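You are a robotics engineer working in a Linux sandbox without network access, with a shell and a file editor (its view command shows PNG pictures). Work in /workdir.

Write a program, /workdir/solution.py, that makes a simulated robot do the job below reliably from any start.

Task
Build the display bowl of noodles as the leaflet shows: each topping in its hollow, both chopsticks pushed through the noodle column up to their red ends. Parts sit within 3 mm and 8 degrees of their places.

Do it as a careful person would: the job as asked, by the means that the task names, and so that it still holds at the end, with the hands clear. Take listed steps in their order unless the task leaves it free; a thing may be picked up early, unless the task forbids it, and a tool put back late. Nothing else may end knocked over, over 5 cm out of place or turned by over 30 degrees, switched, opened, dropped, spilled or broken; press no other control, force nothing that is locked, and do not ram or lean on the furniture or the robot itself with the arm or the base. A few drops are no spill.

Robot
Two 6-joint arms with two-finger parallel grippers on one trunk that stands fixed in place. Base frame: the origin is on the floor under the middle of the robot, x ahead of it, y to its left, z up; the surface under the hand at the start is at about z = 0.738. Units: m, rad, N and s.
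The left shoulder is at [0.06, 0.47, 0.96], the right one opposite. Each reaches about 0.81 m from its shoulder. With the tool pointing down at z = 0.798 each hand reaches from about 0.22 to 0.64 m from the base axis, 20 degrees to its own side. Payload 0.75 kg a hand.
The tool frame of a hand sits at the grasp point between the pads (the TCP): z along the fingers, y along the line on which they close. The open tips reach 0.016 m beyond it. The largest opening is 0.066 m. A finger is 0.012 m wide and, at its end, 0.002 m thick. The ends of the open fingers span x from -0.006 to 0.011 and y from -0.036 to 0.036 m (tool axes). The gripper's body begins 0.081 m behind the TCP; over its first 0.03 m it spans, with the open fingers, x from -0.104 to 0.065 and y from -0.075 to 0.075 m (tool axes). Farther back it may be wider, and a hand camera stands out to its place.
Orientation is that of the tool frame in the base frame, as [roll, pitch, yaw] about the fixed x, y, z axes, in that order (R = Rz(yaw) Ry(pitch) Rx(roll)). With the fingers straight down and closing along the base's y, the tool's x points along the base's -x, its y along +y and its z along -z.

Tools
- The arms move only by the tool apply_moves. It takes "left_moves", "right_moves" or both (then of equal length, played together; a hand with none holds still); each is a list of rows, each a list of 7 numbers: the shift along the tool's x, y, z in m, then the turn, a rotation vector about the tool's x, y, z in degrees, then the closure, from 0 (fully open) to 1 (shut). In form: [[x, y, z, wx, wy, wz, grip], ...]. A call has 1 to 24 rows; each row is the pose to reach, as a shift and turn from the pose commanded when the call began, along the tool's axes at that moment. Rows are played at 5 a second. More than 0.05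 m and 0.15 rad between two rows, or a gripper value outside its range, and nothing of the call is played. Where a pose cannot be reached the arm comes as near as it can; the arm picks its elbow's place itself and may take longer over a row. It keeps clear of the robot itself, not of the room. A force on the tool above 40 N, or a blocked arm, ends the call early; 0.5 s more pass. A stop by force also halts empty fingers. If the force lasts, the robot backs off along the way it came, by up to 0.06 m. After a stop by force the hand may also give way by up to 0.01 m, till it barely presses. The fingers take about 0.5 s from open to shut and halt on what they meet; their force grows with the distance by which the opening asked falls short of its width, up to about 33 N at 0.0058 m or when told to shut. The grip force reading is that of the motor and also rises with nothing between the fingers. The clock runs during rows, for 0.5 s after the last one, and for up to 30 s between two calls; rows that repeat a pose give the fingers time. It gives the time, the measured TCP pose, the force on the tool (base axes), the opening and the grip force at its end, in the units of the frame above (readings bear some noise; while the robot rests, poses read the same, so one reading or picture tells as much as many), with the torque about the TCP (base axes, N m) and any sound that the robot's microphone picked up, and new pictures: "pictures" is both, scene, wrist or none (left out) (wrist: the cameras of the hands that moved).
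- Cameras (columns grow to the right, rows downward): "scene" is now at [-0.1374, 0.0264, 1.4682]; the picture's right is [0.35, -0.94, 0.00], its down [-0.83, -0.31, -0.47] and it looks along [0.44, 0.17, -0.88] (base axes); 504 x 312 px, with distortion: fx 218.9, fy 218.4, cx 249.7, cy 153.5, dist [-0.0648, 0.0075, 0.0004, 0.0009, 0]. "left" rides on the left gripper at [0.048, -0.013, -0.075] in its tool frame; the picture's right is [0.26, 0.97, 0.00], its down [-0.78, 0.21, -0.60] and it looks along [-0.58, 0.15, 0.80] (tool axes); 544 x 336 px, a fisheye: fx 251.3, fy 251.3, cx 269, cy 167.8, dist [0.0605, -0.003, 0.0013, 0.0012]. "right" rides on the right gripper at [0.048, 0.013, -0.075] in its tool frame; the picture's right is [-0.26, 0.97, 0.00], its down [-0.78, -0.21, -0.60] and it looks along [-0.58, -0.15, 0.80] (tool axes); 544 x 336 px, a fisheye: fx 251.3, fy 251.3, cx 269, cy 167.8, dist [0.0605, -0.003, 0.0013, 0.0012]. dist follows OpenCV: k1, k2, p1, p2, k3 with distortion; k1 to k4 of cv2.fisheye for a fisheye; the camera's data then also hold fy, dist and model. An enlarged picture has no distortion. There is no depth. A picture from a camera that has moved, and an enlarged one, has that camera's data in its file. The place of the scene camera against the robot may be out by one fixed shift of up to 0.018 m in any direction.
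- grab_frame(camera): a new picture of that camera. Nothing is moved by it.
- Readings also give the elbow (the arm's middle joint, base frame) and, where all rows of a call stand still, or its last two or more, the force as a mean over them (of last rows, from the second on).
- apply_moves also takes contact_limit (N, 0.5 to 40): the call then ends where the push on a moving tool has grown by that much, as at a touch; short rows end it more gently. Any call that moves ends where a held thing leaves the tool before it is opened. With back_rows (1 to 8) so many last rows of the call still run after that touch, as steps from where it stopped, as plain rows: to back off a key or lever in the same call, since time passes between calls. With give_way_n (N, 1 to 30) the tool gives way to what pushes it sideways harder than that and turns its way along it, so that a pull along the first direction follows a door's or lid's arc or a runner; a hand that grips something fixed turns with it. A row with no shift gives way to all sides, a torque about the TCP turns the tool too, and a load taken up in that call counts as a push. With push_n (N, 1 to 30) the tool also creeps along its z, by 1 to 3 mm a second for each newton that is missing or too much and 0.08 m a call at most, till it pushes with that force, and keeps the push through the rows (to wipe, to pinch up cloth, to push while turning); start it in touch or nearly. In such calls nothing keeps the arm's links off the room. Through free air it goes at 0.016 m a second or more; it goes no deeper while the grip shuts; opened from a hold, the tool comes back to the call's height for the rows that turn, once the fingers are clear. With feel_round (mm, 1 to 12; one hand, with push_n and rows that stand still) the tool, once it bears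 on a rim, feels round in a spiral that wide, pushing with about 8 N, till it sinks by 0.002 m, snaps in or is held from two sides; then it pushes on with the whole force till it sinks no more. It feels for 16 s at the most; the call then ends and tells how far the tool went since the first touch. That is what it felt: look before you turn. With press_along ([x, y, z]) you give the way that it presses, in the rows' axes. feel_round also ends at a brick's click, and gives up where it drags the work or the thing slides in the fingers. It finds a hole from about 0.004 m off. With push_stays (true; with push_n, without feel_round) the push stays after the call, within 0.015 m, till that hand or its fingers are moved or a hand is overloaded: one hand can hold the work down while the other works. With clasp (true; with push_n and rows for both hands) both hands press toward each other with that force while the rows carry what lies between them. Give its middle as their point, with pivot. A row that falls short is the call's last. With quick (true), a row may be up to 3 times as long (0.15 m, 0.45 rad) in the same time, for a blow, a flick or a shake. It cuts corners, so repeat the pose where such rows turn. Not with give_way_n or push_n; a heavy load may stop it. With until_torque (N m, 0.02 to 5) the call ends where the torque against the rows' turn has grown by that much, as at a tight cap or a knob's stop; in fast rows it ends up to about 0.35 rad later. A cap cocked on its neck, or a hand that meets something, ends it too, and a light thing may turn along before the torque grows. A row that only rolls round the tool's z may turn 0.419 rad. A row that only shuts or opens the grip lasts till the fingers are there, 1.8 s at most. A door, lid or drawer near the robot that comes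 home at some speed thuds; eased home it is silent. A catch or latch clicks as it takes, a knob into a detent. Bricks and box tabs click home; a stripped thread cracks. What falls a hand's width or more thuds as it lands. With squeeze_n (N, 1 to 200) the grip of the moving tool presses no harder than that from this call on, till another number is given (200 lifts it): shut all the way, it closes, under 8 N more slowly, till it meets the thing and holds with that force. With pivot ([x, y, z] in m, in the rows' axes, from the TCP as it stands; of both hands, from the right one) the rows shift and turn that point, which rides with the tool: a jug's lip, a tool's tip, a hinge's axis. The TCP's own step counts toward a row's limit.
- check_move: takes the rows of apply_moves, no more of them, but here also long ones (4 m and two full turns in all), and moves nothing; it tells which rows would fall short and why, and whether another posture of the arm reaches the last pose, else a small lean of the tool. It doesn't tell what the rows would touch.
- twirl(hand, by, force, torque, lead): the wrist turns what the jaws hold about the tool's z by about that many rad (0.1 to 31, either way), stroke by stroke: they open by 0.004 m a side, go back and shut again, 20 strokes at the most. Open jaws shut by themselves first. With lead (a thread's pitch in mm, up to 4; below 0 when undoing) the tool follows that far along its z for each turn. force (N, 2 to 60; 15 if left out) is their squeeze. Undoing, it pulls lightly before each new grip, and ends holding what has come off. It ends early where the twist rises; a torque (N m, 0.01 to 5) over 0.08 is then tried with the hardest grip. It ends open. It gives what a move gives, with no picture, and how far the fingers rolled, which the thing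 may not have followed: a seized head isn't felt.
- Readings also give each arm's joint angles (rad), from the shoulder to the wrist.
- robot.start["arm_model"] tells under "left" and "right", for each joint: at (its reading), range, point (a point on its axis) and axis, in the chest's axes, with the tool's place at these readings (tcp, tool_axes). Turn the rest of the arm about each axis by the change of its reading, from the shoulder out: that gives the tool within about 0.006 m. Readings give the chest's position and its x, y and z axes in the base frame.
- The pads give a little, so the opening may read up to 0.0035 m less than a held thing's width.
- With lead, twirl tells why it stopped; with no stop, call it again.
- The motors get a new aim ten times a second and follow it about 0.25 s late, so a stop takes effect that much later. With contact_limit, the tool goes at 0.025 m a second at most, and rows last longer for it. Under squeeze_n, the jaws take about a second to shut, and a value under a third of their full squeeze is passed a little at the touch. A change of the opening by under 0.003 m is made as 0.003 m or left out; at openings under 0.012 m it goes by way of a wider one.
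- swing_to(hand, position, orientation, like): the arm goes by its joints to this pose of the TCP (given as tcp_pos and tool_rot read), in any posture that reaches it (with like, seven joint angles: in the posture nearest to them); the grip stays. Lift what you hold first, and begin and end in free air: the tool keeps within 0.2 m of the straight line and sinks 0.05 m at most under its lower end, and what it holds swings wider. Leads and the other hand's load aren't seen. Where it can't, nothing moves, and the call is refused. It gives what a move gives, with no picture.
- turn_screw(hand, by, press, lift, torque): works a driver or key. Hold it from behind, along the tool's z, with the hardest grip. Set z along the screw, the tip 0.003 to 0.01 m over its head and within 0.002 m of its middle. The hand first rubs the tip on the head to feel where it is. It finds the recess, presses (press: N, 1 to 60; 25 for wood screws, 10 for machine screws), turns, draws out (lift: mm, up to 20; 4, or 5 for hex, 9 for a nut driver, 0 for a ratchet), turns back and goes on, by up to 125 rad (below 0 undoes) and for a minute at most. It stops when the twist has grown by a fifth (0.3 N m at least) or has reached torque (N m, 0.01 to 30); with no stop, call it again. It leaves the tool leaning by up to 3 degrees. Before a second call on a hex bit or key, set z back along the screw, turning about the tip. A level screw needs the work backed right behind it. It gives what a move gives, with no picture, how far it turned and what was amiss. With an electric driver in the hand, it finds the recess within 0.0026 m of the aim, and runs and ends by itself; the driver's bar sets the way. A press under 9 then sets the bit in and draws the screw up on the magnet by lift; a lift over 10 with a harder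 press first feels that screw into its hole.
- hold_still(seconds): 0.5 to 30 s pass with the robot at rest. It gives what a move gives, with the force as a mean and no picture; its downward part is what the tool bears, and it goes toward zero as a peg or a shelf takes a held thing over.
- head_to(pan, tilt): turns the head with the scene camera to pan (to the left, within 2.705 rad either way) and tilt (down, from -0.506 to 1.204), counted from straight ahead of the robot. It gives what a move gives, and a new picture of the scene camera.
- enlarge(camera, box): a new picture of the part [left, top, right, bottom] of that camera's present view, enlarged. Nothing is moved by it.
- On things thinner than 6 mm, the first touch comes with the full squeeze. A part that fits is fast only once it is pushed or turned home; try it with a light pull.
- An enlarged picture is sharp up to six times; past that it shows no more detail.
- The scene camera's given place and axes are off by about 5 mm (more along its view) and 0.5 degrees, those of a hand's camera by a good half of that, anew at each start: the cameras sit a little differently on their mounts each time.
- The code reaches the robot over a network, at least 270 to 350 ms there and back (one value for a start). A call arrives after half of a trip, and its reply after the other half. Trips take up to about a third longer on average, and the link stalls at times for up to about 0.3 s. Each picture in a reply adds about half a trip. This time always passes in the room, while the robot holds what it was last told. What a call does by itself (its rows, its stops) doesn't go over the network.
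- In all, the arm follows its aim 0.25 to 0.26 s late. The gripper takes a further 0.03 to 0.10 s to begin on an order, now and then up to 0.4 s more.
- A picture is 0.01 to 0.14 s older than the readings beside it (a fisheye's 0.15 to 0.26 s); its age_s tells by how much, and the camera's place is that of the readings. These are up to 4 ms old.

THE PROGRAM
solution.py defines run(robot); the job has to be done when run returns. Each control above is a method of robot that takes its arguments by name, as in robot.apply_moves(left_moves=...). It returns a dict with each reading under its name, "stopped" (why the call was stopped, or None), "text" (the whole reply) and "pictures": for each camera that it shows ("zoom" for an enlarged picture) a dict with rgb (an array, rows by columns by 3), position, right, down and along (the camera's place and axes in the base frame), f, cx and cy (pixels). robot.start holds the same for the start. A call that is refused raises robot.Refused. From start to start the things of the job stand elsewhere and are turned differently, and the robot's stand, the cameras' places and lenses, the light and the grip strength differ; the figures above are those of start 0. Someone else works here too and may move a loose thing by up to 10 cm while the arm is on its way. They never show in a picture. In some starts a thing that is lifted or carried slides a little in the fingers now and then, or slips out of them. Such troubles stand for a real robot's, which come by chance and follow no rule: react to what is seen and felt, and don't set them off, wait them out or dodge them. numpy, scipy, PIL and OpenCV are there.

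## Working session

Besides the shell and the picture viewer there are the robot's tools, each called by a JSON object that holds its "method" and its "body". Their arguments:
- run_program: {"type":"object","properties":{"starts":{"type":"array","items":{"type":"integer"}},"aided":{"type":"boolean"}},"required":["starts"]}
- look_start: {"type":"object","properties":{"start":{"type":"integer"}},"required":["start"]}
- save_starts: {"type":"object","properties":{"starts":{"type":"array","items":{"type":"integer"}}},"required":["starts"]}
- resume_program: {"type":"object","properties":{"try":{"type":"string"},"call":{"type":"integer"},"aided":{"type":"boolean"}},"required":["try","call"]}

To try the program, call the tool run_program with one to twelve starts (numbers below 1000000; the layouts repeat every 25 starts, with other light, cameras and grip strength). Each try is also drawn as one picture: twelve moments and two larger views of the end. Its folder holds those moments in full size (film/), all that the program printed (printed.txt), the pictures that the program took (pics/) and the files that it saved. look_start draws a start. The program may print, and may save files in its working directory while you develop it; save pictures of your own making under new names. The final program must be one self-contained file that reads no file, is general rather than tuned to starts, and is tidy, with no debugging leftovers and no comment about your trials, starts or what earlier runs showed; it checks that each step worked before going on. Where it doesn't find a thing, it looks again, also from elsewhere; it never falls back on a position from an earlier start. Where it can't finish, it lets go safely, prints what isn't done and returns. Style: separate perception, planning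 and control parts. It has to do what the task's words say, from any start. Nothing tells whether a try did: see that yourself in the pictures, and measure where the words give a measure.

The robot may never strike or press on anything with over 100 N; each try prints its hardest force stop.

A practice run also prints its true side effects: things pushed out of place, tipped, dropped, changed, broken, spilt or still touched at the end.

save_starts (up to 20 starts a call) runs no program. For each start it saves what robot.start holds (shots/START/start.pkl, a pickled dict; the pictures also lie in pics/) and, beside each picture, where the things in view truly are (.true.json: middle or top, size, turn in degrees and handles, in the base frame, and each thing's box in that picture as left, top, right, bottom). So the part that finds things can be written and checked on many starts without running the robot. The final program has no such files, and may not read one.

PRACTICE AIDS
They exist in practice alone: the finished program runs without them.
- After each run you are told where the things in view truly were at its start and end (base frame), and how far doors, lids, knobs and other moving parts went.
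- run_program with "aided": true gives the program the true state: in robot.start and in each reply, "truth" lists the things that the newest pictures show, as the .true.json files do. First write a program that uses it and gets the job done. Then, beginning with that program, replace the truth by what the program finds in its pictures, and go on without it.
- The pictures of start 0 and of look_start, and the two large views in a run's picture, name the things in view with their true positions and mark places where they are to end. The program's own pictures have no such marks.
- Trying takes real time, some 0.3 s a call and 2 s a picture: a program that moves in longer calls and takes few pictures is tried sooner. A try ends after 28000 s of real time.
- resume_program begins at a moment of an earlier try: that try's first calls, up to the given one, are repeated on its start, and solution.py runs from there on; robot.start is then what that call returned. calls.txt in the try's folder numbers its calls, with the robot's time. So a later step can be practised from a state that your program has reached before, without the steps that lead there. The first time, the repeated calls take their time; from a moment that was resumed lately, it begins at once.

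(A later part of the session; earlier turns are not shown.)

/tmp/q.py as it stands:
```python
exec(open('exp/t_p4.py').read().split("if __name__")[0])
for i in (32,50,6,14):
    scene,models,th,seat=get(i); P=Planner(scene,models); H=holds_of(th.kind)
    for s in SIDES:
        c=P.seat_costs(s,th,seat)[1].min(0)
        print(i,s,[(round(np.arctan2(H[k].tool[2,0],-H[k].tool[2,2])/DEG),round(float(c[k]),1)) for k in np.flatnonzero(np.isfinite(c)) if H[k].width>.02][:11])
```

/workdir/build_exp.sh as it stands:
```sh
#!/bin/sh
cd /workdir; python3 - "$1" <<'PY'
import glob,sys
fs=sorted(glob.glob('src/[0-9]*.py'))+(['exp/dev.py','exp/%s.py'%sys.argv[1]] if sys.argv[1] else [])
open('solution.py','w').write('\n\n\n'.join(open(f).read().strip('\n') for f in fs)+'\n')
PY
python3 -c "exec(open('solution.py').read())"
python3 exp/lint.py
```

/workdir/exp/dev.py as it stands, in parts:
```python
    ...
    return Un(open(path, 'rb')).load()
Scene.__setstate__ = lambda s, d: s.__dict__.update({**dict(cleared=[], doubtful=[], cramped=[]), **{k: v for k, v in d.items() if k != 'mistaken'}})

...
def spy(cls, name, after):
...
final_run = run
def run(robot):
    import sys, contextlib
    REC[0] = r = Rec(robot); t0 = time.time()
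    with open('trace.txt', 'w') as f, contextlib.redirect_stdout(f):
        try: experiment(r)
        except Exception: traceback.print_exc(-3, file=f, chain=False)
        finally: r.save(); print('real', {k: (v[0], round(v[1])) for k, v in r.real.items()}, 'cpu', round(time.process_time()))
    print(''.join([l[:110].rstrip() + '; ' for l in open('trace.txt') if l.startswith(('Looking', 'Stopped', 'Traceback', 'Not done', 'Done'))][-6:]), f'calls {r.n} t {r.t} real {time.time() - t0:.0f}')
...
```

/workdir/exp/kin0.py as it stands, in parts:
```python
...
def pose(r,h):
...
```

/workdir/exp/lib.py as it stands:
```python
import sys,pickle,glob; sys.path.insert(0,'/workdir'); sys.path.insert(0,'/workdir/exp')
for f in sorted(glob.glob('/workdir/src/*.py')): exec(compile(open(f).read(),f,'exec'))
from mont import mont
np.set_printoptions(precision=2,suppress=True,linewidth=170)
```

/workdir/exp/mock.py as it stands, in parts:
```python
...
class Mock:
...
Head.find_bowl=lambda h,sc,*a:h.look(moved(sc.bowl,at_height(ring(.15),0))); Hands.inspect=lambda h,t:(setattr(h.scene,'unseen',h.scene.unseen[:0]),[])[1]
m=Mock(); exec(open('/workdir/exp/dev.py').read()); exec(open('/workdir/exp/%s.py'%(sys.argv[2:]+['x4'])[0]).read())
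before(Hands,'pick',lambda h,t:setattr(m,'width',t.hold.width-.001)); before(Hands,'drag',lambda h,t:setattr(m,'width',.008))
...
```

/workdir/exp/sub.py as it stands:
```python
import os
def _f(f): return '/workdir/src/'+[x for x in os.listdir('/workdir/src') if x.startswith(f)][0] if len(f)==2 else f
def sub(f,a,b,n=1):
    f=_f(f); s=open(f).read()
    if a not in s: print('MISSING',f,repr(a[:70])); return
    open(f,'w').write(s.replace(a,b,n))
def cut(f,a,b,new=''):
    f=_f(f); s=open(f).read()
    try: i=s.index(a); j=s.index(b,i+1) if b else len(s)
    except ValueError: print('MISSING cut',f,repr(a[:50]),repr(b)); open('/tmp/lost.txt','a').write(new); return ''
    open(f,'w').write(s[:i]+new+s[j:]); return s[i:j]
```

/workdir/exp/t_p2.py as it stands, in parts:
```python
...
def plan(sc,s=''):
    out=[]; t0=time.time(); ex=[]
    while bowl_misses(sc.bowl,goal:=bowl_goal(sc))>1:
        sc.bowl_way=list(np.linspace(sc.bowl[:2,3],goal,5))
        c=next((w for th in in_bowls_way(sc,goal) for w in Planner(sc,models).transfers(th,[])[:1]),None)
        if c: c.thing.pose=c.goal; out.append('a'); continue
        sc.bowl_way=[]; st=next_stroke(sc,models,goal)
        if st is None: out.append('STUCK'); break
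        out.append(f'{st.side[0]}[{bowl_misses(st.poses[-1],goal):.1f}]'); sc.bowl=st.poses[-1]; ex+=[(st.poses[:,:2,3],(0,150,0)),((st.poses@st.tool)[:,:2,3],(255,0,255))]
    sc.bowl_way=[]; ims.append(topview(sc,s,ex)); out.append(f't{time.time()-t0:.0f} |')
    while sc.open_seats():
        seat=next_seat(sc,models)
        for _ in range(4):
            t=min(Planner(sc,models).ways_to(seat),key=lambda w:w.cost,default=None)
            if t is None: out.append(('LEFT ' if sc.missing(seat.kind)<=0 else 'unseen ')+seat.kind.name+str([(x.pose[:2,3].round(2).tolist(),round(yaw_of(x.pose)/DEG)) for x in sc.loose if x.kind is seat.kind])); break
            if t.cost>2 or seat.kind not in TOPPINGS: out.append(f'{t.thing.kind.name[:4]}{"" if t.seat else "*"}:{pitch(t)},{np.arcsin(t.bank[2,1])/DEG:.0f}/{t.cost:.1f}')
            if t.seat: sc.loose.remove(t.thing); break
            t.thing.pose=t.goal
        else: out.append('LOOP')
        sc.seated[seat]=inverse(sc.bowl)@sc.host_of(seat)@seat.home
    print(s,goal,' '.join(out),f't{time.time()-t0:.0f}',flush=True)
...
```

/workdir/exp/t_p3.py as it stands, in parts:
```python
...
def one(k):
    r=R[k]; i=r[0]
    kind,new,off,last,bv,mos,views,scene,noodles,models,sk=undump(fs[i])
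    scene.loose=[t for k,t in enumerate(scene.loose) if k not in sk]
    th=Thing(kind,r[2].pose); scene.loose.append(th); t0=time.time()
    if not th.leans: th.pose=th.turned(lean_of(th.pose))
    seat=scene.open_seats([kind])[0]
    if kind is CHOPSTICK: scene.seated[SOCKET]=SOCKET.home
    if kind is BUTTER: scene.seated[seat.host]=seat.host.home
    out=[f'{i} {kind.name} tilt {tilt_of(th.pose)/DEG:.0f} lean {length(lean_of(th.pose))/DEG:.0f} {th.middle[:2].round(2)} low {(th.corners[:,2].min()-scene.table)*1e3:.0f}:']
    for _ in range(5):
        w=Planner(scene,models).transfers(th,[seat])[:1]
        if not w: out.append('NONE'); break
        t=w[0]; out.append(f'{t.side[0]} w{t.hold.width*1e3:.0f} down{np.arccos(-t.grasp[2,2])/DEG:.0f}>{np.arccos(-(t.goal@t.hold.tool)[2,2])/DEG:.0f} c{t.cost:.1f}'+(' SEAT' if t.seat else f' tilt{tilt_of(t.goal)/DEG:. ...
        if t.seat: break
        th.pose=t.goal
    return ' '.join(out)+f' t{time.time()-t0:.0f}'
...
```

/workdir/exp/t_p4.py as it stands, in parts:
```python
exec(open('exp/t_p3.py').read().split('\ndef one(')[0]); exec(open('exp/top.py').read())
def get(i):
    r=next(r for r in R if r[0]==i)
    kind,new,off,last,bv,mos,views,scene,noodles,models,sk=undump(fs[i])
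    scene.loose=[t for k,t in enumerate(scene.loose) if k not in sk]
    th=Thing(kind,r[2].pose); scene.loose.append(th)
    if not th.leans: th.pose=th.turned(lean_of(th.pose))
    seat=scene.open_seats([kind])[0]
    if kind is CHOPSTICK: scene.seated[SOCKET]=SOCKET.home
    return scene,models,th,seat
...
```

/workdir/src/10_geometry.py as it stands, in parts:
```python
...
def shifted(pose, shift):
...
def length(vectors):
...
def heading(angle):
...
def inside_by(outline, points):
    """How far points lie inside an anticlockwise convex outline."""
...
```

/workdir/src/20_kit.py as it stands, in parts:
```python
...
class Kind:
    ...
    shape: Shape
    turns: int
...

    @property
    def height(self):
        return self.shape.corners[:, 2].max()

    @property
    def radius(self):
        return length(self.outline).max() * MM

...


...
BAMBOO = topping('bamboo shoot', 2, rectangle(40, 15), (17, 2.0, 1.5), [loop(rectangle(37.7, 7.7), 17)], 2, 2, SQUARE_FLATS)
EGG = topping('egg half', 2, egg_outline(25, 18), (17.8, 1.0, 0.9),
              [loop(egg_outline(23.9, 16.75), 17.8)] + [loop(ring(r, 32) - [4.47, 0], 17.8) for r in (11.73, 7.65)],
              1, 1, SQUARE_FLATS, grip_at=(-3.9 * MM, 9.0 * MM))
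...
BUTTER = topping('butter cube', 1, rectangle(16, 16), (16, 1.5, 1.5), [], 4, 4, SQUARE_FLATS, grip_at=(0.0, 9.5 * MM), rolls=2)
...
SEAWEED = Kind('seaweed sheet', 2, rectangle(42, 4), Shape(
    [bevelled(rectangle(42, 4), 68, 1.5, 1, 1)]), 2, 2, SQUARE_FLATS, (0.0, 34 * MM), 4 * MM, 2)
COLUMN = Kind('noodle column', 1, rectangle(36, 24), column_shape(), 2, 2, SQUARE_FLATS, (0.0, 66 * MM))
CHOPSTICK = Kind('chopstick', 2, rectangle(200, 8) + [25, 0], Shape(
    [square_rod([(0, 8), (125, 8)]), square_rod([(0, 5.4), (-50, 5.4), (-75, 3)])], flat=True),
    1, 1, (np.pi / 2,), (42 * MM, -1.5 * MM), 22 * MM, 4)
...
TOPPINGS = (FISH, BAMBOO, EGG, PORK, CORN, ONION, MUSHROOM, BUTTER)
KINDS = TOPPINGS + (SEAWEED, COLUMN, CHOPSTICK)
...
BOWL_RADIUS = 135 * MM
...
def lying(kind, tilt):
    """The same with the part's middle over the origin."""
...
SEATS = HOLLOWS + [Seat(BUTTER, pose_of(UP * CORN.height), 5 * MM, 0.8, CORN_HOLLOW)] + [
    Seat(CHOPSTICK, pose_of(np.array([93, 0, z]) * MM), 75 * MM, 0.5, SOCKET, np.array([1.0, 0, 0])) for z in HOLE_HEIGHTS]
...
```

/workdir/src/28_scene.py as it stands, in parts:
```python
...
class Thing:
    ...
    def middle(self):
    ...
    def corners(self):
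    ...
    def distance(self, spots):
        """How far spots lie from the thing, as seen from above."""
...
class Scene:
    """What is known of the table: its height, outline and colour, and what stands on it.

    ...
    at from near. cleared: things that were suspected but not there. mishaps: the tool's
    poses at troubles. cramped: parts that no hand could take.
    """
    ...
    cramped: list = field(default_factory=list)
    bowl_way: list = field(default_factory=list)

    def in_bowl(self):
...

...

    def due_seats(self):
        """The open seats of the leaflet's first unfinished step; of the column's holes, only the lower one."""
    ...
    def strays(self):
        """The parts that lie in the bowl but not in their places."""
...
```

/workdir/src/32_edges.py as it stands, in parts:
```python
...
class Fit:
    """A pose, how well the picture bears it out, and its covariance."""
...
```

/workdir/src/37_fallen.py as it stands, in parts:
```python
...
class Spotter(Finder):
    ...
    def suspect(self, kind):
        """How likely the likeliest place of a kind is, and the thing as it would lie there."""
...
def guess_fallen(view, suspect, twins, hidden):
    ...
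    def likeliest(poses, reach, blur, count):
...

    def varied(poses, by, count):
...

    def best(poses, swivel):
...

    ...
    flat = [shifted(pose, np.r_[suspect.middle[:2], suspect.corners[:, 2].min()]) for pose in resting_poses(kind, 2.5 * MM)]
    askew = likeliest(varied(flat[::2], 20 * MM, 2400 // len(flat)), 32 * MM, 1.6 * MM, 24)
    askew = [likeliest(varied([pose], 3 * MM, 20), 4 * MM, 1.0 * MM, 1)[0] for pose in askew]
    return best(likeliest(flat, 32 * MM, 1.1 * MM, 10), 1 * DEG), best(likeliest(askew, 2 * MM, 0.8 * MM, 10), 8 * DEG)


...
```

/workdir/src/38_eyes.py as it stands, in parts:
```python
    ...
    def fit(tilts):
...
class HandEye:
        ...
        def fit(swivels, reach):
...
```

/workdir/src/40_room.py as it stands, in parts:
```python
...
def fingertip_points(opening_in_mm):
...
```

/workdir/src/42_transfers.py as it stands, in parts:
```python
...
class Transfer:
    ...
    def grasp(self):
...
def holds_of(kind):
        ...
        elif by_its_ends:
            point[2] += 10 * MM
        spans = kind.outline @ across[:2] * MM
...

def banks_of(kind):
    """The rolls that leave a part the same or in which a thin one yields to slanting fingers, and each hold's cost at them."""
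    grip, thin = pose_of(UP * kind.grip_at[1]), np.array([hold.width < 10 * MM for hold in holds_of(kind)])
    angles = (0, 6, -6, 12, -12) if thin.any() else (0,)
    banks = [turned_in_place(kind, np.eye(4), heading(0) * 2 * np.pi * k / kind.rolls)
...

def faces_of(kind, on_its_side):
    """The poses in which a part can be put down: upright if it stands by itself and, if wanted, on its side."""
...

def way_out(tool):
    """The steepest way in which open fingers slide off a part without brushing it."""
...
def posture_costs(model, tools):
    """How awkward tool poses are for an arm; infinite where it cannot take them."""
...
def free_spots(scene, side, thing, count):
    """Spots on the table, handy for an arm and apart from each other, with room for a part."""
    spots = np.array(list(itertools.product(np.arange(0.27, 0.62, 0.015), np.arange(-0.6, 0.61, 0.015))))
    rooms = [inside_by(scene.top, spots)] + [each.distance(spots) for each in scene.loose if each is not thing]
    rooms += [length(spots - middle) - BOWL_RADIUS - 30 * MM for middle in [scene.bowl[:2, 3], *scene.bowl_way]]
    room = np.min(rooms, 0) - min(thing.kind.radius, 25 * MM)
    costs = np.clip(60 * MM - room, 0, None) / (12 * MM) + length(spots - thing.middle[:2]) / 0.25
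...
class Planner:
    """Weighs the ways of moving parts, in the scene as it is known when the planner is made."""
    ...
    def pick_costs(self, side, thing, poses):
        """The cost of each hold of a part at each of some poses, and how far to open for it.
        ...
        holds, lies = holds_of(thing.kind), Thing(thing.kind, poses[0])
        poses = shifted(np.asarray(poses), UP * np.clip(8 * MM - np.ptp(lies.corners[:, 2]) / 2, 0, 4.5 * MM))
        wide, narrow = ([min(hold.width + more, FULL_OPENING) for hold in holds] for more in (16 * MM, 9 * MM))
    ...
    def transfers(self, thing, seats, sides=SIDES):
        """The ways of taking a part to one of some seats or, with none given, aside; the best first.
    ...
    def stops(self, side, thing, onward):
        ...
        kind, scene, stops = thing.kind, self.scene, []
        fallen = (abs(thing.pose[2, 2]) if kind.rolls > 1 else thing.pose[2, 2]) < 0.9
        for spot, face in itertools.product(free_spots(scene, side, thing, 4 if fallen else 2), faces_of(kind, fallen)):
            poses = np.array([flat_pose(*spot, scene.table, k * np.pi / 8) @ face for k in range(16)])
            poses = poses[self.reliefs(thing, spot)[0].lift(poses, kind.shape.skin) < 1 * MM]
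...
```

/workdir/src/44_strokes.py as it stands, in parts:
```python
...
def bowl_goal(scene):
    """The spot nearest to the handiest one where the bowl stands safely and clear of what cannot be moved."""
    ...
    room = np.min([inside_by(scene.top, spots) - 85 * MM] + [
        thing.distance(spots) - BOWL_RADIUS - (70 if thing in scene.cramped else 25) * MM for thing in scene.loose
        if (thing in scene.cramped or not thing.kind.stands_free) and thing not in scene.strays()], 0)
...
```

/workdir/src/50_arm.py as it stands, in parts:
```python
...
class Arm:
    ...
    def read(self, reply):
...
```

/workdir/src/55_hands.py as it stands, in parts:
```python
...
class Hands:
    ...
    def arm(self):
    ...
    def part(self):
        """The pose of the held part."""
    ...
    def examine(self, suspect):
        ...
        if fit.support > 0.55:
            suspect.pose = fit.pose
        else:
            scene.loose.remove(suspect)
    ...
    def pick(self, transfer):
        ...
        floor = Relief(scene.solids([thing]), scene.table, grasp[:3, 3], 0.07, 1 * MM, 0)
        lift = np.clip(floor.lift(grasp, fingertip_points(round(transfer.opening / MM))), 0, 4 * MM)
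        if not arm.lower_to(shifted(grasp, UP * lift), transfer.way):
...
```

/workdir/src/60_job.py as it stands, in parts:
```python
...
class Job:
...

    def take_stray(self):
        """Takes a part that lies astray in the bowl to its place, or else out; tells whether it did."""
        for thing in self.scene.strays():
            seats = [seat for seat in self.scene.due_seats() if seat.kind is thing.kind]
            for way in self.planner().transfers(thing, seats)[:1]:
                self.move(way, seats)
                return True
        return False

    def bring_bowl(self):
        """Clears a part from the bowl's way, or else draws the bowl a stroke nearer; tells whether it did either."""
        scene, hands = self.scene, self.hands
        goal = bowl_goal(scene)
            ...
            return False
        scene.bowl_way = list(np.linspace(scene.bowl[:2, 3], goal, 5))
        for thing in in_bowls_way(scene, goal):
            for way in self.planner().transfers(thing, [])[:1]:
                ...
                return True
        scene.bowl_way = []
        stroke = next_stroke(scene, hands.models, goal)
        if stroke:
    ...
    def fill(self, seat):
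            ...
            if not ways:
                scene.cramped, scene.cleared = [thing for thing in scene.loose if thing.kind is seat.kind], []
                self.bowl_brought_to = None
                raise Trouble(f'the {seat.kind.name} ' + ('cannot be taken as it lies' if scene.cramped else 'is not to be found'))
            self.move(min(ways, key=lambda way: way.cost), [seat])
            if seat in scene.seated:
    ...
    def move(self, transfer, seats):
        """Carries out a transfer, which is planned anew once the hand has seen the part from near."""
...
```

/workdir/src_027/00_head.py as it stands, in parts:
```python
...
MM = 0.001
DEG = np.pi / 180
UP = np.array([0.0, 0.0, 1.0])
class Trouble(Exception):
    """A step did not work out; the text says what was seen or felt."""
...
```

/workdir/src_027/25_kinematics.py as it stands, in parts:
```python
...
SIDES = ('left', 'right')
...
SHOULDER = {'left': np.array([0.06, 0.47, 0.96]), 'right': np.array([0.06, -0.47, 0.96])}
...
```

```bash
cd /workdir && python3 - <<'E'
exec(open('exp/sub.py').read())
sub('42',"point[2] += 10 * MM","point[2] += 23 * MM")
cut('42','def faces_of','def way_out','''def faces_of(thing):
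    """The poses in which a part can be put down: upright if it stands by itself and, if it has fallen, on the way there."""
    kind, up = thing.kind, thing.uprightness
    axes = () if kind is CHOPSTICK or up > 0.9 else kind.grips[:1] if kind in (EGG, BAMBOO, SEAWEED) else kind.grips
    tilts = [heading(axis) * way * np.pi / 2 for axis in axes for way in (1, -1)]
    return [lying(kind, tilt) for tilt in [np.zeros(3)] * (kind is not SEAWEED) + tilts + [heading(0) * np.pi] * int(up < -0.5)]


''')
sub('42',"""        fallen = (abs(thing.pose[2, 2]) if kind.rolls > 1 else thing.pose[2, 2]) < 0.9
        for spot, face in itertools.product(free_spots(scene, side, thing, 4 if fallen else 2), faces_of(kind, fallen)):
""","""        for spot, face in itertools.product(free_spots(scene, side, thing, 2 if thing.uprightness > 0.9 else 4), faces_of(thing)):
""")
sub('28','''    @property
    def level(self):''','''    @property
    def uprightness(self):
        """1 where the thing stands, 0 where it lies on its side and -1 where it is upside down."""
        return abs(self.pose[2, 2]) if self.kind.rolls > 1 else self.pose[2, 2]

    @property
    def level(self):''')
sub('42',"np.clip(8 * MM - np.ptp(lies.corners[:, 2]) / 2, 0, 4.5 * MM))","np.clip(8 * MM - np.ptp(lies.corners[:, 2]) / 2, 0, 4.5 * MM))")
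sub('55',"""            suspect.pose = fit.pose
        else:""","""            suspect.pose = shifted(fit.pose, UP * max(scene.table - Thing(suspect.kind, fit.pose).corners[:, 2].min(), 0))
        else:""")
sub('55',"fingertip_points(round(transfer.opening / MM))), 0, 4 * MM)","fingertip_points(round(transfer.opening / MM))) - 1 * MM, 0, 4 * MM)")
sub('exp/t_p3.py',"    seat=scene","    th.pose=shifted(th.pose,UP*max(scene.table-th.corners[:,2].min(),0))\n    seat=scene")
sub('exp/t_p3.py',"np.arccos(-t.grasp[2,2])","np.arccos(-.99999*t.grasp[2,2])")
sub('37',"""    askew = likeliest(varied(flat[::2], 20 * MM, 2400 // len(flat)), 32 * MM, 1.6 * MM, 24)
    askew = [likeliest(varied([pose], 3 * MM, 20), 4 * MM, 1.0 * MM, 1)[0] for pose in askew]
    return best(likeliest(flat, 32 * MM, 1.1 * MM, 10), 1 * DEG), best(likeliest(askew, 2 * MM, 0.8 * MM, 10), 8 * DEG)
""","""    level = best(likeliest(flat, 32 * MM, 1.1 * MM, 10), 1 * DEG)
    askew = likeliest(varied(flat[::2], 20 * MM, 2400 // len(flat)), 32 * MM, 1.6 * MM, 24)
    askew += likeliest(varied([level], 6 * MM, 150)[1:], 5 * MM, 1.0 * MM, 6)
    askew = [likeliest(varied([pose], 3 * MM, 20), 4 * MM, 1.0 * MM, 1)[0] for pose in askew]
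    return level, best(likeliest(askew, 2 * MM, 0.8 * MM, 10), 8 * DEG)
""")
E
export OMP_NUM_THREADS=1; python3 /tmp/q.py | cut -c1-150;  python3 exp/t_p3.py 6 7 14 15 22 23 32 40 50 57 58 66 73 64 44 10 17 18 42 43 75 84 85; python3 exp/t_p4.py 14 22 40 57 66;  python3 exp/t_d4.py 12 29
```

```text
32 left [(-30, 3.6), (-20, 2.3), (-10, 1.6), (0, 1.2), (10, 1.2), (20, 1.8), (30, 2.6), (40, 2.7), (50, 3.8), (-30, 3.6), (-20, 2.3)]
32 right [(-30, 4.6), (30, 3.1), (40, 2.6), (50, 3.8), (-30, 4.6), (30, 3.1), (40, 2.6), (50, 3.8)]
50 left [(-30, 3.6), (-20, 2.3), (-10, 1.6), (0, 1.1), (10, 1.2), (20, 1.7), (30, 2.6), (40, 2.7), (50, 3.7), (-30, 3.6), (-20, 2.3)]
50 right [(-30, 3.7), (30, 2.5), (40, 2.6), (50, 3.9), (-30, 3.7), (30, 2.5), (40, 2.6), (50, 3.9)]
6 left [(-30, 2.2), (-20, 1.4), (20, 0.6), (30, 0.9), (40, 1.7), (50, 2.7), (-30, 2.2), (-20, 1.4), (20, 0.6), (30, 0.9), (40, 1.7)]
6 right [(-30, 2.5), (-20, 3.1), (20, 1.6), (30, 1.0), (40, 1.6), (50, 2.6), (-30, 2.5), (-20, 3.1), (20, 1.6), (30, 1.0), (40, 1.6)]
14 left [(-30, 2.2), (-20, 1.1), (-10, 0.3), (0, 2.0), (10, 0.1), (20, 0.4), (30, 1.0), (40, 1.7), (50, 3.8), (-30, 2.2), (-20, 1.1)]
14 right [(-30, 2.4), (-20, 2.7), (20, 1.3), (30, 0.9), (40, 1.6), (50, 3.5), (-30, 2.4), (-20, 2.7), (20, 1.3), (30, 0.9), (40, 1.6)]
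6 seaweed sheet tilt 90 lean 0 [0.57 0.21] low 0: l w42 down40>50 c13.2 SEAT t0
7 seaweed sheet tilt 90 lean 0 [0.63 0.17] low 0: l w42 down40>50 c13.2 SEAT t0
10 chopstick tilt 109 lean 19 [ 0.57 -0.21] low 1: NONE t0
14 seaweed sheet tilt 90 lean 0 [0.48 0.14] low 0: l w42 down10>10 c34.7 tilt90; l w42 down50>40 c13.2 SEAT t1
15 seaweed sheet tilt 73 lean 17 [0.48 0.25] low 0: l w42 down7>10 c34.4 tilt90; l w42 down50>40 c13.2 SEAT t1
17 chopstick tilt 0 lean 0 [ 0.47 -0.17] low 0: r w8 down30>30 c5.1 SEAT t0
18 chopstick tilt 39 lean 39 [ 0.65 -0.28] low 0: r w8 down53>40 c15.9 SEAT t0
22 seaweed sheet tilt 90 lean 0 [0.54 0.05] low 0: NONE t0
23 seaweed sheet tilt 90 lean 0 [0.54 0.18] low 0: l w42 down0>0 c34.2 tilt90; l w42 down50>40 c13.2 SEAT t1
32 seaweed sheet tilt 90 lean 0 [0.6  0.15] low 0: l w42 down40>50 c17.8 SEAT t0
40 seaweed sheet tilt 90 lean 0 [0.48 0.1 ] low 1: NONE t0
42 chopstick tilt 90 lean 0 [ 0.61 -0.41] low 0: r w8 down6>0 c12.1 tilt0; r w8 down30>30 c3.9 SEAT t0
43 chopstick tilt 157 lean 23 [ 0.55 -0.37] low 0: r w8 down29>30 c5.9 SEAT t0
44 fish cake tilt 180 lean 0 [0.44 0.47] low 1: l w29 down40>50 c15.8 tilt90; l w29 down50>40 c5.2 SEAT t11
50 seaweed sheet tilt 90 lean 0 [0.53 0.18] low 0: l w42 down40>50 c14.3 SEAT t0
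57 seaweed sheet tilt 90 lean 0 [0.51 0.13] low 0: l w42 down0>0 c34.7 tilt90; l w42 down50>40 c13.1 SEAT t0
58 seaweed sheet tilt 71 lean 19 [0.46 0.2 ] low 1: l w42 down21>50 c12.5 SEAT t0
64 mushroom tilt 180 lean 0 [0.42 0.1 ] low 66: l w35 down0>0 c23.0 tilt180; l w35 down40>50 c17.9 tilt90; l w35 down40>50 c8.6 SEAT t17
66 seaweed sheet tilt 79 lean 14 [0.41 0.19] low 0: l w42 down39>40 c19.4 SEAT t0
73 seaweed sheet tilt 90 lean 0 [0.49 0.33] low 18: l w4 down50>40 c6.1 SEAT t0
75 chopstick tilt 144 lean 36 [ 0.48 -0.2 ] low 5: NONE t0
84 chopstick tilt 128 lean 38 [ 0.55 -0.28] low 1: NONE t0
85 chopstick tilt 12 lean 12 [ 0.49 -0.25] low 0: r w8 down19>30 c3.2 SEAT t0
14 seaweed sheet [2, 0] s [ 0.32 -0.04] [(np.float64(34.2), False)]
22 seaweed sheet [0, 0] s [0.34 0.17] []
40 seaweed sheet [0, 0] s [ 0.34 -0.11] []
57 seaweed sheet [2, 0] s [ 0.35 -0.06] [(np.float64(34.6), False)]
66 seaweed sheet [0, 0] s [ 0.33 -0.04] [(np.float64(18.0), True)]Traceback (most recent call last):
  File "/workdir/exp/t_d4.py", line 23, in <module>
    print(len(true),'bad',len(bad),'time',max(r[5] for r in res),'good support',np.percentile([r[2].support for r in good],[0,5,25,50]),'err',np.percentile([length(r[4]) for r in good],[50,90]),'tilt',np.percentile([terr(r) for r in good],[50,90,100]))
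                                                                                ~~~~~~~~~~~~~^^^^^^^^^^^^^^^^^^^^^^^^^^^^^^^^^^^^^^^^^^
    return _quantile_unchecked(
        a, q, axis, out, overwrite_input, method, keepdims, weights)
    return _ureduce(a,
                    func=_quantile_ureduce_func,
    ...<5 lines>...
                    overwrite_input=overwrite_input,
                    method=method)
    r = func(a, **kwargs)
    result = _quantile(arr,
                       quantiles=q,
    ...<2 lines>...
                       out=out,
                       weights=wgt)
    slices_having_nans = np.isnan(arr[-1, ...])
                                  ~~~^^^^^^^^^
IndexError: index -1 is out of bounds for axis 0 with size 0
```

```bash
cd /workdir && cat > /tmp/q.py <<'E'
exec(open('exp/t_p4.py').read().split("if __name__")[0])
for i,g in ((40,(.3,-.3)),(22,(.3,-.3))):
    scene,models,th,seat=get(i); scene.bowl[:2,3]=g; P=Planner(scene,models); H=holds_of(th.kind); banks,bc=banks_of(th.kind)
    for s in SIDES:
        c=(P.pick_costs(s,th,th.pose@banks)[0]+bc)
        tools=(th.pose@banks)[:,None]@np.array([h.tool for h in H]); ok=(tools[...,2,2]<-STEEPEST)&np.isfinite(bc)&(np.array([h.width for h in H])>.02)
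        print(i,s,np.isfinite(c).sum(),ok.sum(),np.isfinite(posture_costs(models[s],tools[ok])).sum(),length(th.middle[:2]-SHOULDER[s][:2]),th.pose[:3,2])
E
OMP_NUM_THREADS=1 python3 /tmp/q.py; sed -n 1,72p src/25_kinematics.py | head -40; grep -n "def lean_of" -A22 src/*.py
```

```text
40 left 28 44 30 0.5631203229703816 [0.98 0.19 0.  ]
40 right 0 44 0 0.7056217298963173 [0.98 0.19 0.  ]
22 left 0 44 0 0.6355105813277762 [ 0.4   0.92 -0.  ]
22 right 3 44 4 0.7070697356402426 [ 0.4   0.92 -0.  ]
# ======================================================================================
# The arms as a model
# ======================================================================================

SIDES = ('left', 'right')
MIRROR = {'left': -1.0, 'right': 1.0}
SHOULDER = {'left': np.array([0.06, 0.47, 0.96]), 'right': np.array([0.06, -0.47, 0.96])}
UPPER_ARM = np.array([0.05955, 0.0, 0.3])
FOREARM = 0.3
HAND = 0.1997
JOINT_LOW = np.array([-2.9, -1.7, 0.4, -2.9, 0.15, -3.0])
JOINT_HIGH = np.array([2.9, 1.2, 2.85, 2.9, 2.1, 3.0])


def arm_frames(side, joints):
    """The elbow's place and the tool's pose for any array of six joint angles."""
    q = np.moveaxis(np.asarray(joints, float), -1, 0)
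    sign = MIRROR[side]
    upper = about(2, sign * q[0]) @ about(1, q[1])
    lower = upper @ about(1, q[2])
    elbow = SHOULDER[side] + upper @ UPPER_ARM
    tool = np.zeros(q.shape[1:] + (4, 4))
    tool[..., :3, :3] = lower @ about(2, sign * q[3]) @ about(1, q[4]) @ about(2, sign * q[5])
    tool[..., :3, 3] = elbow + FOREARM * lower[..., 2] + HAND * tool[..., :3, 2]
    tool[..., 3, 3] = 1
    return elbow, tool


def forward(side, joints):
    return arm_frames(side, joints)[1]


def backward(side, tool):
    """The joint angles, elbow up and wrist bent down, of tool poses; stretched out beyond reach."""
    sign = MIRROR[side]
    wrist = tool[..., :3, 3] - HAND * tool[..., :3, 2] - SHOULDER[side]
    span, upper, crook = length(wrist), length(UPPER_ARM), np.arctan2(UPPER_ARM[0], UPPER_ARM[2])
    span = np.clip(span, 0.05, upper + FOREARM - 1 * MM)
    at_shoulder = np.arccos((upper ** 2 + span ** 2 - FOREARM ** 2) / (2 * upper * span))
    at_wrist = np.arccos((FOREARM ** 2 + span ** 2 - upper ** 2) / (2 * FOREARM * span))
src/10_geometry.py:46:def lean_of(pose):
src/10_geometry.py-47-    """The rotation vector that would set the steepest axis of a pose upright."""
src/10_geometry.py-48-    axis = pose[:3, np.abs(pose[2, :3]).argmax()]
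src/10_geometry.py-49-    return unit(np.cross(axis * np.sign(axis[2]), UP)) * np.arccos(min(abs(axis[2]), 1))
src/10_geometry.py-50-
src/10_geometry.py-51-
src/10_geometry.py-52-def wrap(angle, period=2 * np.pi):
src/10_geometry.py-53-    return (angle + period / 2) % period - period / 2
src/10_geometry.py-54-
src/10_geometry.py-55-
src/10_geometry.py-56-def inverse(pose):
src/10_geometry.py-57-    out = np.zeros_like(pose)
src/10_geometry.py-58-    out[..., :3, :3] = np.swapaxes(pose[..., :3, :3], -1, -2)
src/10_geometry.py-59-    out[..., :3, 3] = -np.einsum('...ij,...j->...i', out[..., :3, :3], pose[..., :3, 3])
src/10_geometry.py-60-    out[..., 3, 3] = 1
src/10_geometry.py-61-    return out
src/10_geometry.py-62-
src/10_geometry.py-63-
src/10_geometry.py-64-def rigid(pose):
src/10_geometry.py-65-    """A pose rid of the stretch that rounding gives it."""
src/10_geometry.py-66-    return pose_of(pose[:3, 3], turn(turn_vector(pose)))
src/10_geometry.py-67-
src/10_geometry.py-68-
```

```bash
cd /workdir && python3 - <<'E'
exec(open('exp/sub.py').read())
sub('42',"angles = (0, 6, -6, 12, -12) if thin.any() else (0,)","angles = (0,) + (6, -6, 12, -12) * int(thin.any()) + (24, -24) * (kind is CHOPSTICK)")
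sub('42',"""    rooms = [inside_by(scene.top, spots)] + [each.distance(spots) for each in scene.loose if each is not thing]
    rooms += [length(spots - middle) - BOWL_RADIUS - 30 * MM for middle in [scene.bowl[:2, 3], *scene.bowl_way]]
""","""    scene = replace(scene, loose=[each for each in scene.loose if each is not thing])
    rooms = [inside_by(scene.top, spots)] + [each.distance(spots) for each in scene.loose]
    rooms += [length(spots - middle) - BOWL_RADIUS - 30 * MM for middle in np.linspace(scene.bowl[:2, 3], bowl_goal(scene), 5)]
""")
sub('42','"""Spots on the table, handy for an arm and apart from each other, with room for a part."""','"""Spots with room for a part: handy for an arm, out of the bowl\'s way and apart from each other."""')
sub('28',"    bowl_way: list = field(default_factory=list)\n","")
sub('28',"cramped: parts that no hand could take.","cramped: parts that no hand could take, once for each time.")
sub('44',"(70 if thing in scene.cramped else 25) * MM","(25 + 55 * scene.cramped.count(thing)) * MM")
sub('60',"        scene.bowl_way = list(np.linspace(scene.bowl[:2, 3], goal, 5))\n","")
sub('60',"        scene.bowl_way = []\n","")
cut('60','    def take_stray','    def bring_bowl','''    def take_stray(self):
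        """Takes a part that lies astray in the bowl or cramped to its place, or else aside; tells whether it did."""
        scene, planner = self.scene, self.planner()
        for thing in scene.strays() + [thing for thing in scene.loose if thing in scene.cramped]:
            for seats in ([seat for seat in scene.due_seats() if seat.kind is thing.kind], []):
                for way in planner.transfers(thing, seats)[:1]:
                    self.bowl_brought_to = None
                    self.move(way, seats)
                    return True
        return False

''')
sub('60',"""                scene.cramped, scene.cleared = [thing for thing in scene.loose if thing.kind is seat.kind], []
                self.bowl_brought_to = None
                raise Trouble(f'the {seat.kind.name} ' + ('cannot be taken as it lies' if scene.cramped else 'is not to be found'))
""","""                parts = [thing for thing in scene.loose if thing.kind is seat.kind]
                scene.cramped, scene.cleared, self.bowl_brought_to = scene.cramped + parts, [], None
                raise Trouble(f'the {seat.kind.name} ' + ('cannot be taken as it lies' if parts else 'is not to be found'))
""")
sub('exp/t_p2.py',"        sc.bowl_way=list(np.linspace(sc.bowl[:2,3],goal,5))\n","")
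sub('exp/dev.py',"if k != 'mistaken'","if k not in ('mistaken', 'bowl_way')")
E
sed -n '/^def update_scene/,$p' src/36_table.py; grep -n "STEPS\b" src/*.py | head; grep -n "^SEATS\|^SOCKET" -A2 src/20_kit.py; (OMP_NUM_THREADS=1 python3 exp/t_p2.py 0 3 & OMP_NUM_THREADS=1 python3 exp/t_p2.py 13 18; wait)
```

```text
def update_scene(scene, chart):
    """Strikes the things that a chart shows to be gone, adds those that it shows, and notes what stays unseen."""
    kept = [thing for thing in scene.loose if thing.kind is LEAFLET or not chart.shows_gone(thing)]
    scene.loose = kept[:]
    Finder(chart, scene).find()
    scene.doubtful += [thing for thing in scene.loose[len(kept):] if scene.mishaps and thing.kind in KINDS]
    columns, rows = np.clip(chart.cells(scene.unseen), 0, np.array(chart.SIZE) - 1).T
    unseen = cv2.dilate(chart.bare.astype(np.uint8), disc(3))[rows, columns] == 0
    unseen &= np.min([thing.distance(scene.unseen) for thing in scene.loose], 0) > 12 * MM
    scene.unseen = scene.unseen[unseen & (length(scene.unseen[:, :2] - scene.bowl[:2, 3]) > BOWL_RADIUS - 15 * MM)]


src/20_kit.py:240:STEPS = ((FISH, BAMBOO), (EGG, PORK), (CORN, ONION, MUSHROOM), (BUTTER,), (SEAWEED,), (COLUMN,), (CHOPSTICK,))
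src/28_scene.py:81:        seats = next(filter(None, map(self.open_seats, STEPS)))
221:SEATS = HOLLOWS + [Seat(BUTTER, pose_of(UP * CORN.height), 5 * MM, 0.8, CORN_HOLLOW)] + [
222-    Seat(CHOPSTICK, pose_of(np.array([93, 0, z]) * MM), 75 * MM, 0.5, SOCKET, np.array([1.0, 0, 0])) for z in HOLE_HEIGHTS]
223-BOWL = Shape([], [loop(each.outline, 0) for each in HOLLOWS])
0 [0.35 0.03] a a r[3.5] l[0.6] t5 | unseen butter cube[] seaw:10,0/0.2 seaw:0,0/0.0 nood:-30,0/3.9 chop:-30,0/4.0 chop:-30,0/4.0 t12
13 [0.35 0.03] a a a a a a r[7.6] l[0.6] t5 | bamb:20,0/2.2 seaw:30,0/1.6 seaw:40,-6/8.1 nood:10,0/0.2 chop:-30,0/3.9 chop:-30,6/8.5 t12
3 [0.36 0.03] a a a l[2.2] l[0.4] t4 | bamb:30,0/3.0 pork:-30,0/5.6 swee*:40,0/7.5 seaw:10,0/2.9 seaw:20,0/3.0 nood:10,0/0.4 chop:-30,0/4.0 chop:-30,0/4.1 t10
18 [0.35 0.03] a a a l[0.7] t3 | egg *:-20,0/9.9 seaw:20,0/0.8 seaw:10,0/0.2 nood:-20,0/2.1 chop:-30,0/3.9 chop:-30,0/4.0 t11
```

```bash
cd /workdir && cat > exp/x9.py <<'E'
exec(open('/workdir/exp/drop.py').read())
_rng = [None]; _dropped = []; _odds = {}
def _maybe(r, h, t):
    kind, rng = t.thing.kind, _rng[0]
    if rng is not None and t.seat and (kind, t.seat) not in _dropped and rng.random() < _odds.get(kind, 0):
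        h.arm.drop = int(rng.integers(2, 6)) if rng.random() < 0.6 else rng.uniform(0.3, 0.99)
    _dropped.append((kind, t.seat))
spy(Hands, 'pick', _maybe)
def late_only():
    Scene.open_seats = lambda self, kinds=KINDS: [s for s in SEATS if s.kind in kinds and s not in self.seated and s.kind not in TOPPINGS]
def experiment(robot):
    _rng[0] = rng = np.random.default_rng(int(robot.start['left_tcp_pos'][0] * 1e4) + int(robot.start['pictures']['scene']['f'] * 100))
    if rng.random() < 0.5:
        print('LATE'); late_only(); _odds.update({SEAWEED: .6, COLUMN: .7, CHOPSTICK: .6})
    else:
        print('EARLY'); _odds.update({k: .45 for k in TOPPINGS}); _odds[BUTTER] = .8
        Scene.open_seats = lambda self, kinds=KINDS: [s for s in SEATS if s.kind in kinds and s not in self.seated and s.kind in TOPPINGS]
    final_run(robot)
E
OMP_NUM_THREADS=1 timeout 280 python3 exp/mock.py 17 x9 | tail -12; grep -c . /tmp/mock/trace.txt
```

```text
0
```

```bash
cd /workdir && python3 - <<'E'
exec(open('exp/sub.py').read())
sub('exp/mock.py',"m=Mock();","find_fallen=lambda v,s,sc:Fit(s.pose,.9)\nm=Mock();")
sub('exp/dev.py',"open('trace.txt', 'w')","open('trace.txt', 'w', 1)")
E
OMP_NUM_THREADS=1 timeout 400 python3 exp/mock.py 17 x9 | tail -4; grep -v "seated\|held\|bowl\|standing\|enter" /tmp/mock/trace.txt | cut -c1-130 | head -40
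```

```text
[642]   seated butter cube 0.90 (0.0 0.0 0.0 0.0 0.0 0.0)
Done: all parts sit in their places.
real {'swing_to': (2, 0), 'head_to': (1, 0), 'hold_still': (1, 0), 'grab_framescene': (10, 0), 'enlargescene': (83, 0), 'apply_moves': (450, 0), 'enlargeleft': (63, 0), 'enlargeright': (33, 0)} cpu 62
Looking again: injected: the held thing left the tool.; Looking again: injected: the held thing left the tool.; Looking again: the spring onion cannot be taken as it lies.; Looking again: the butter cube cannot be taken as it lies.; Looking again: the butter cube cannot be taken as it lies.; Done: all parts sit in their places.;  calls 643 t 1069 real 60
EARLY
[16]   missing [] 906
[19]   fingers True [ 43.7  -12.81 -73.18]
[32]   fingers True [ 47.13  10.99 -75.45]
[44] MOVE bamboo shoot right (443.5 -80.6) [] t=68
[51]   picked bamboo shoot w 14.0 cost 5.1 pitch 10 bank 0 None
[51]   put down (465.0 -465.0 739.4) tilt 0
[55]   let go (566.2 29.3 -74.3) [0, 0, 0]
[58] MOVE bamboo shoot left (246.6 90.7) [] t=92
[66]   picked bamboo shoot w 14.0 cost 7.3 pitch -0 bank 0 None
[66]   put down (435.0 585.0 739.4) tilt 0
[71]   let go (-483.7 -5.2 -74.3) [0, 0, 0]
[74] MOVE spring onion right (351.9 -105.7) [] t=126
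[81]   picked spring onion w 31.0 cost 5.0 pitch -0 bank 0 None
[81]   put down (420.0 -375.0 739.4) tilt 0
[85]   let go (476.4 -16.1 -74.3) [0, 0, 0]
[88] DRAG left [342.24  29.25] -80.2
[102] MOVE bamboo shoot left (435.0 585.0) [2] t=184
[108]   picked bamboo shoot w 14.0 cost 0.0 pitch -0 bank 0 2
[113]   let go (-22.1 58.2 -8.0) [0, 0, 0]
[119]   askew 0.90 (0.0 0.0 0.0 0.0 0.0 0.0)
[119] MOVE bamboo shoot right (465.0 -465.0) [3] t=211
[127]   picked bamboo shoot w 14.0 cost 0.7 pitch 10 bank 0 3
[128]   DROPPED row 2 (488.0 -430.0 787.9)
[130]   put down (465.0 -465.0 739.4) tilt 0
[134]   let go (507.9 37.2 -74.3) [0, 0, 0]
[147]   missing ['spring onion'] 1184
[147] EXAMINE bamboo shoot (246.4 90.6 747.8)
[154]   fallen 0.90 tilt 0 lean 0 (246.4 90.6 747.8) low -0.1 views 3 cpu 0
[154]   suspect spring onion 0.47 (240.4 62.2 822.2)
[154] INSPECT [0.51 0.17 0.74]
[154]   suspect spring onion 0.47 (240.4 62.2 822.2)
[154] EXAMINE spring onion (240.4 62.2 822.2)
[164]   fallen 0.90 tilt 0 lean 0 (240.4 62.2 822.2) low 75.3 views 3 cpu 0
[164] MOVE spring onion left (240.4 62.2) [] t=282
[173]   picked spring onion w 31.0 cost 5.0 pitch -0 bank 0 None
[173]   put down (390.0 270.0 739.4) tilt 0
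[178]   let go (-229.2 87.9 -74.3) [0, 0, 0]
Looking again: the bamboo shoot cannot be taken as it lies.
[192]   missing ['spring onion'] 1184
```

```bash
cd /workdir; ./build_exp.sh x9
```

```text
(no output)
```

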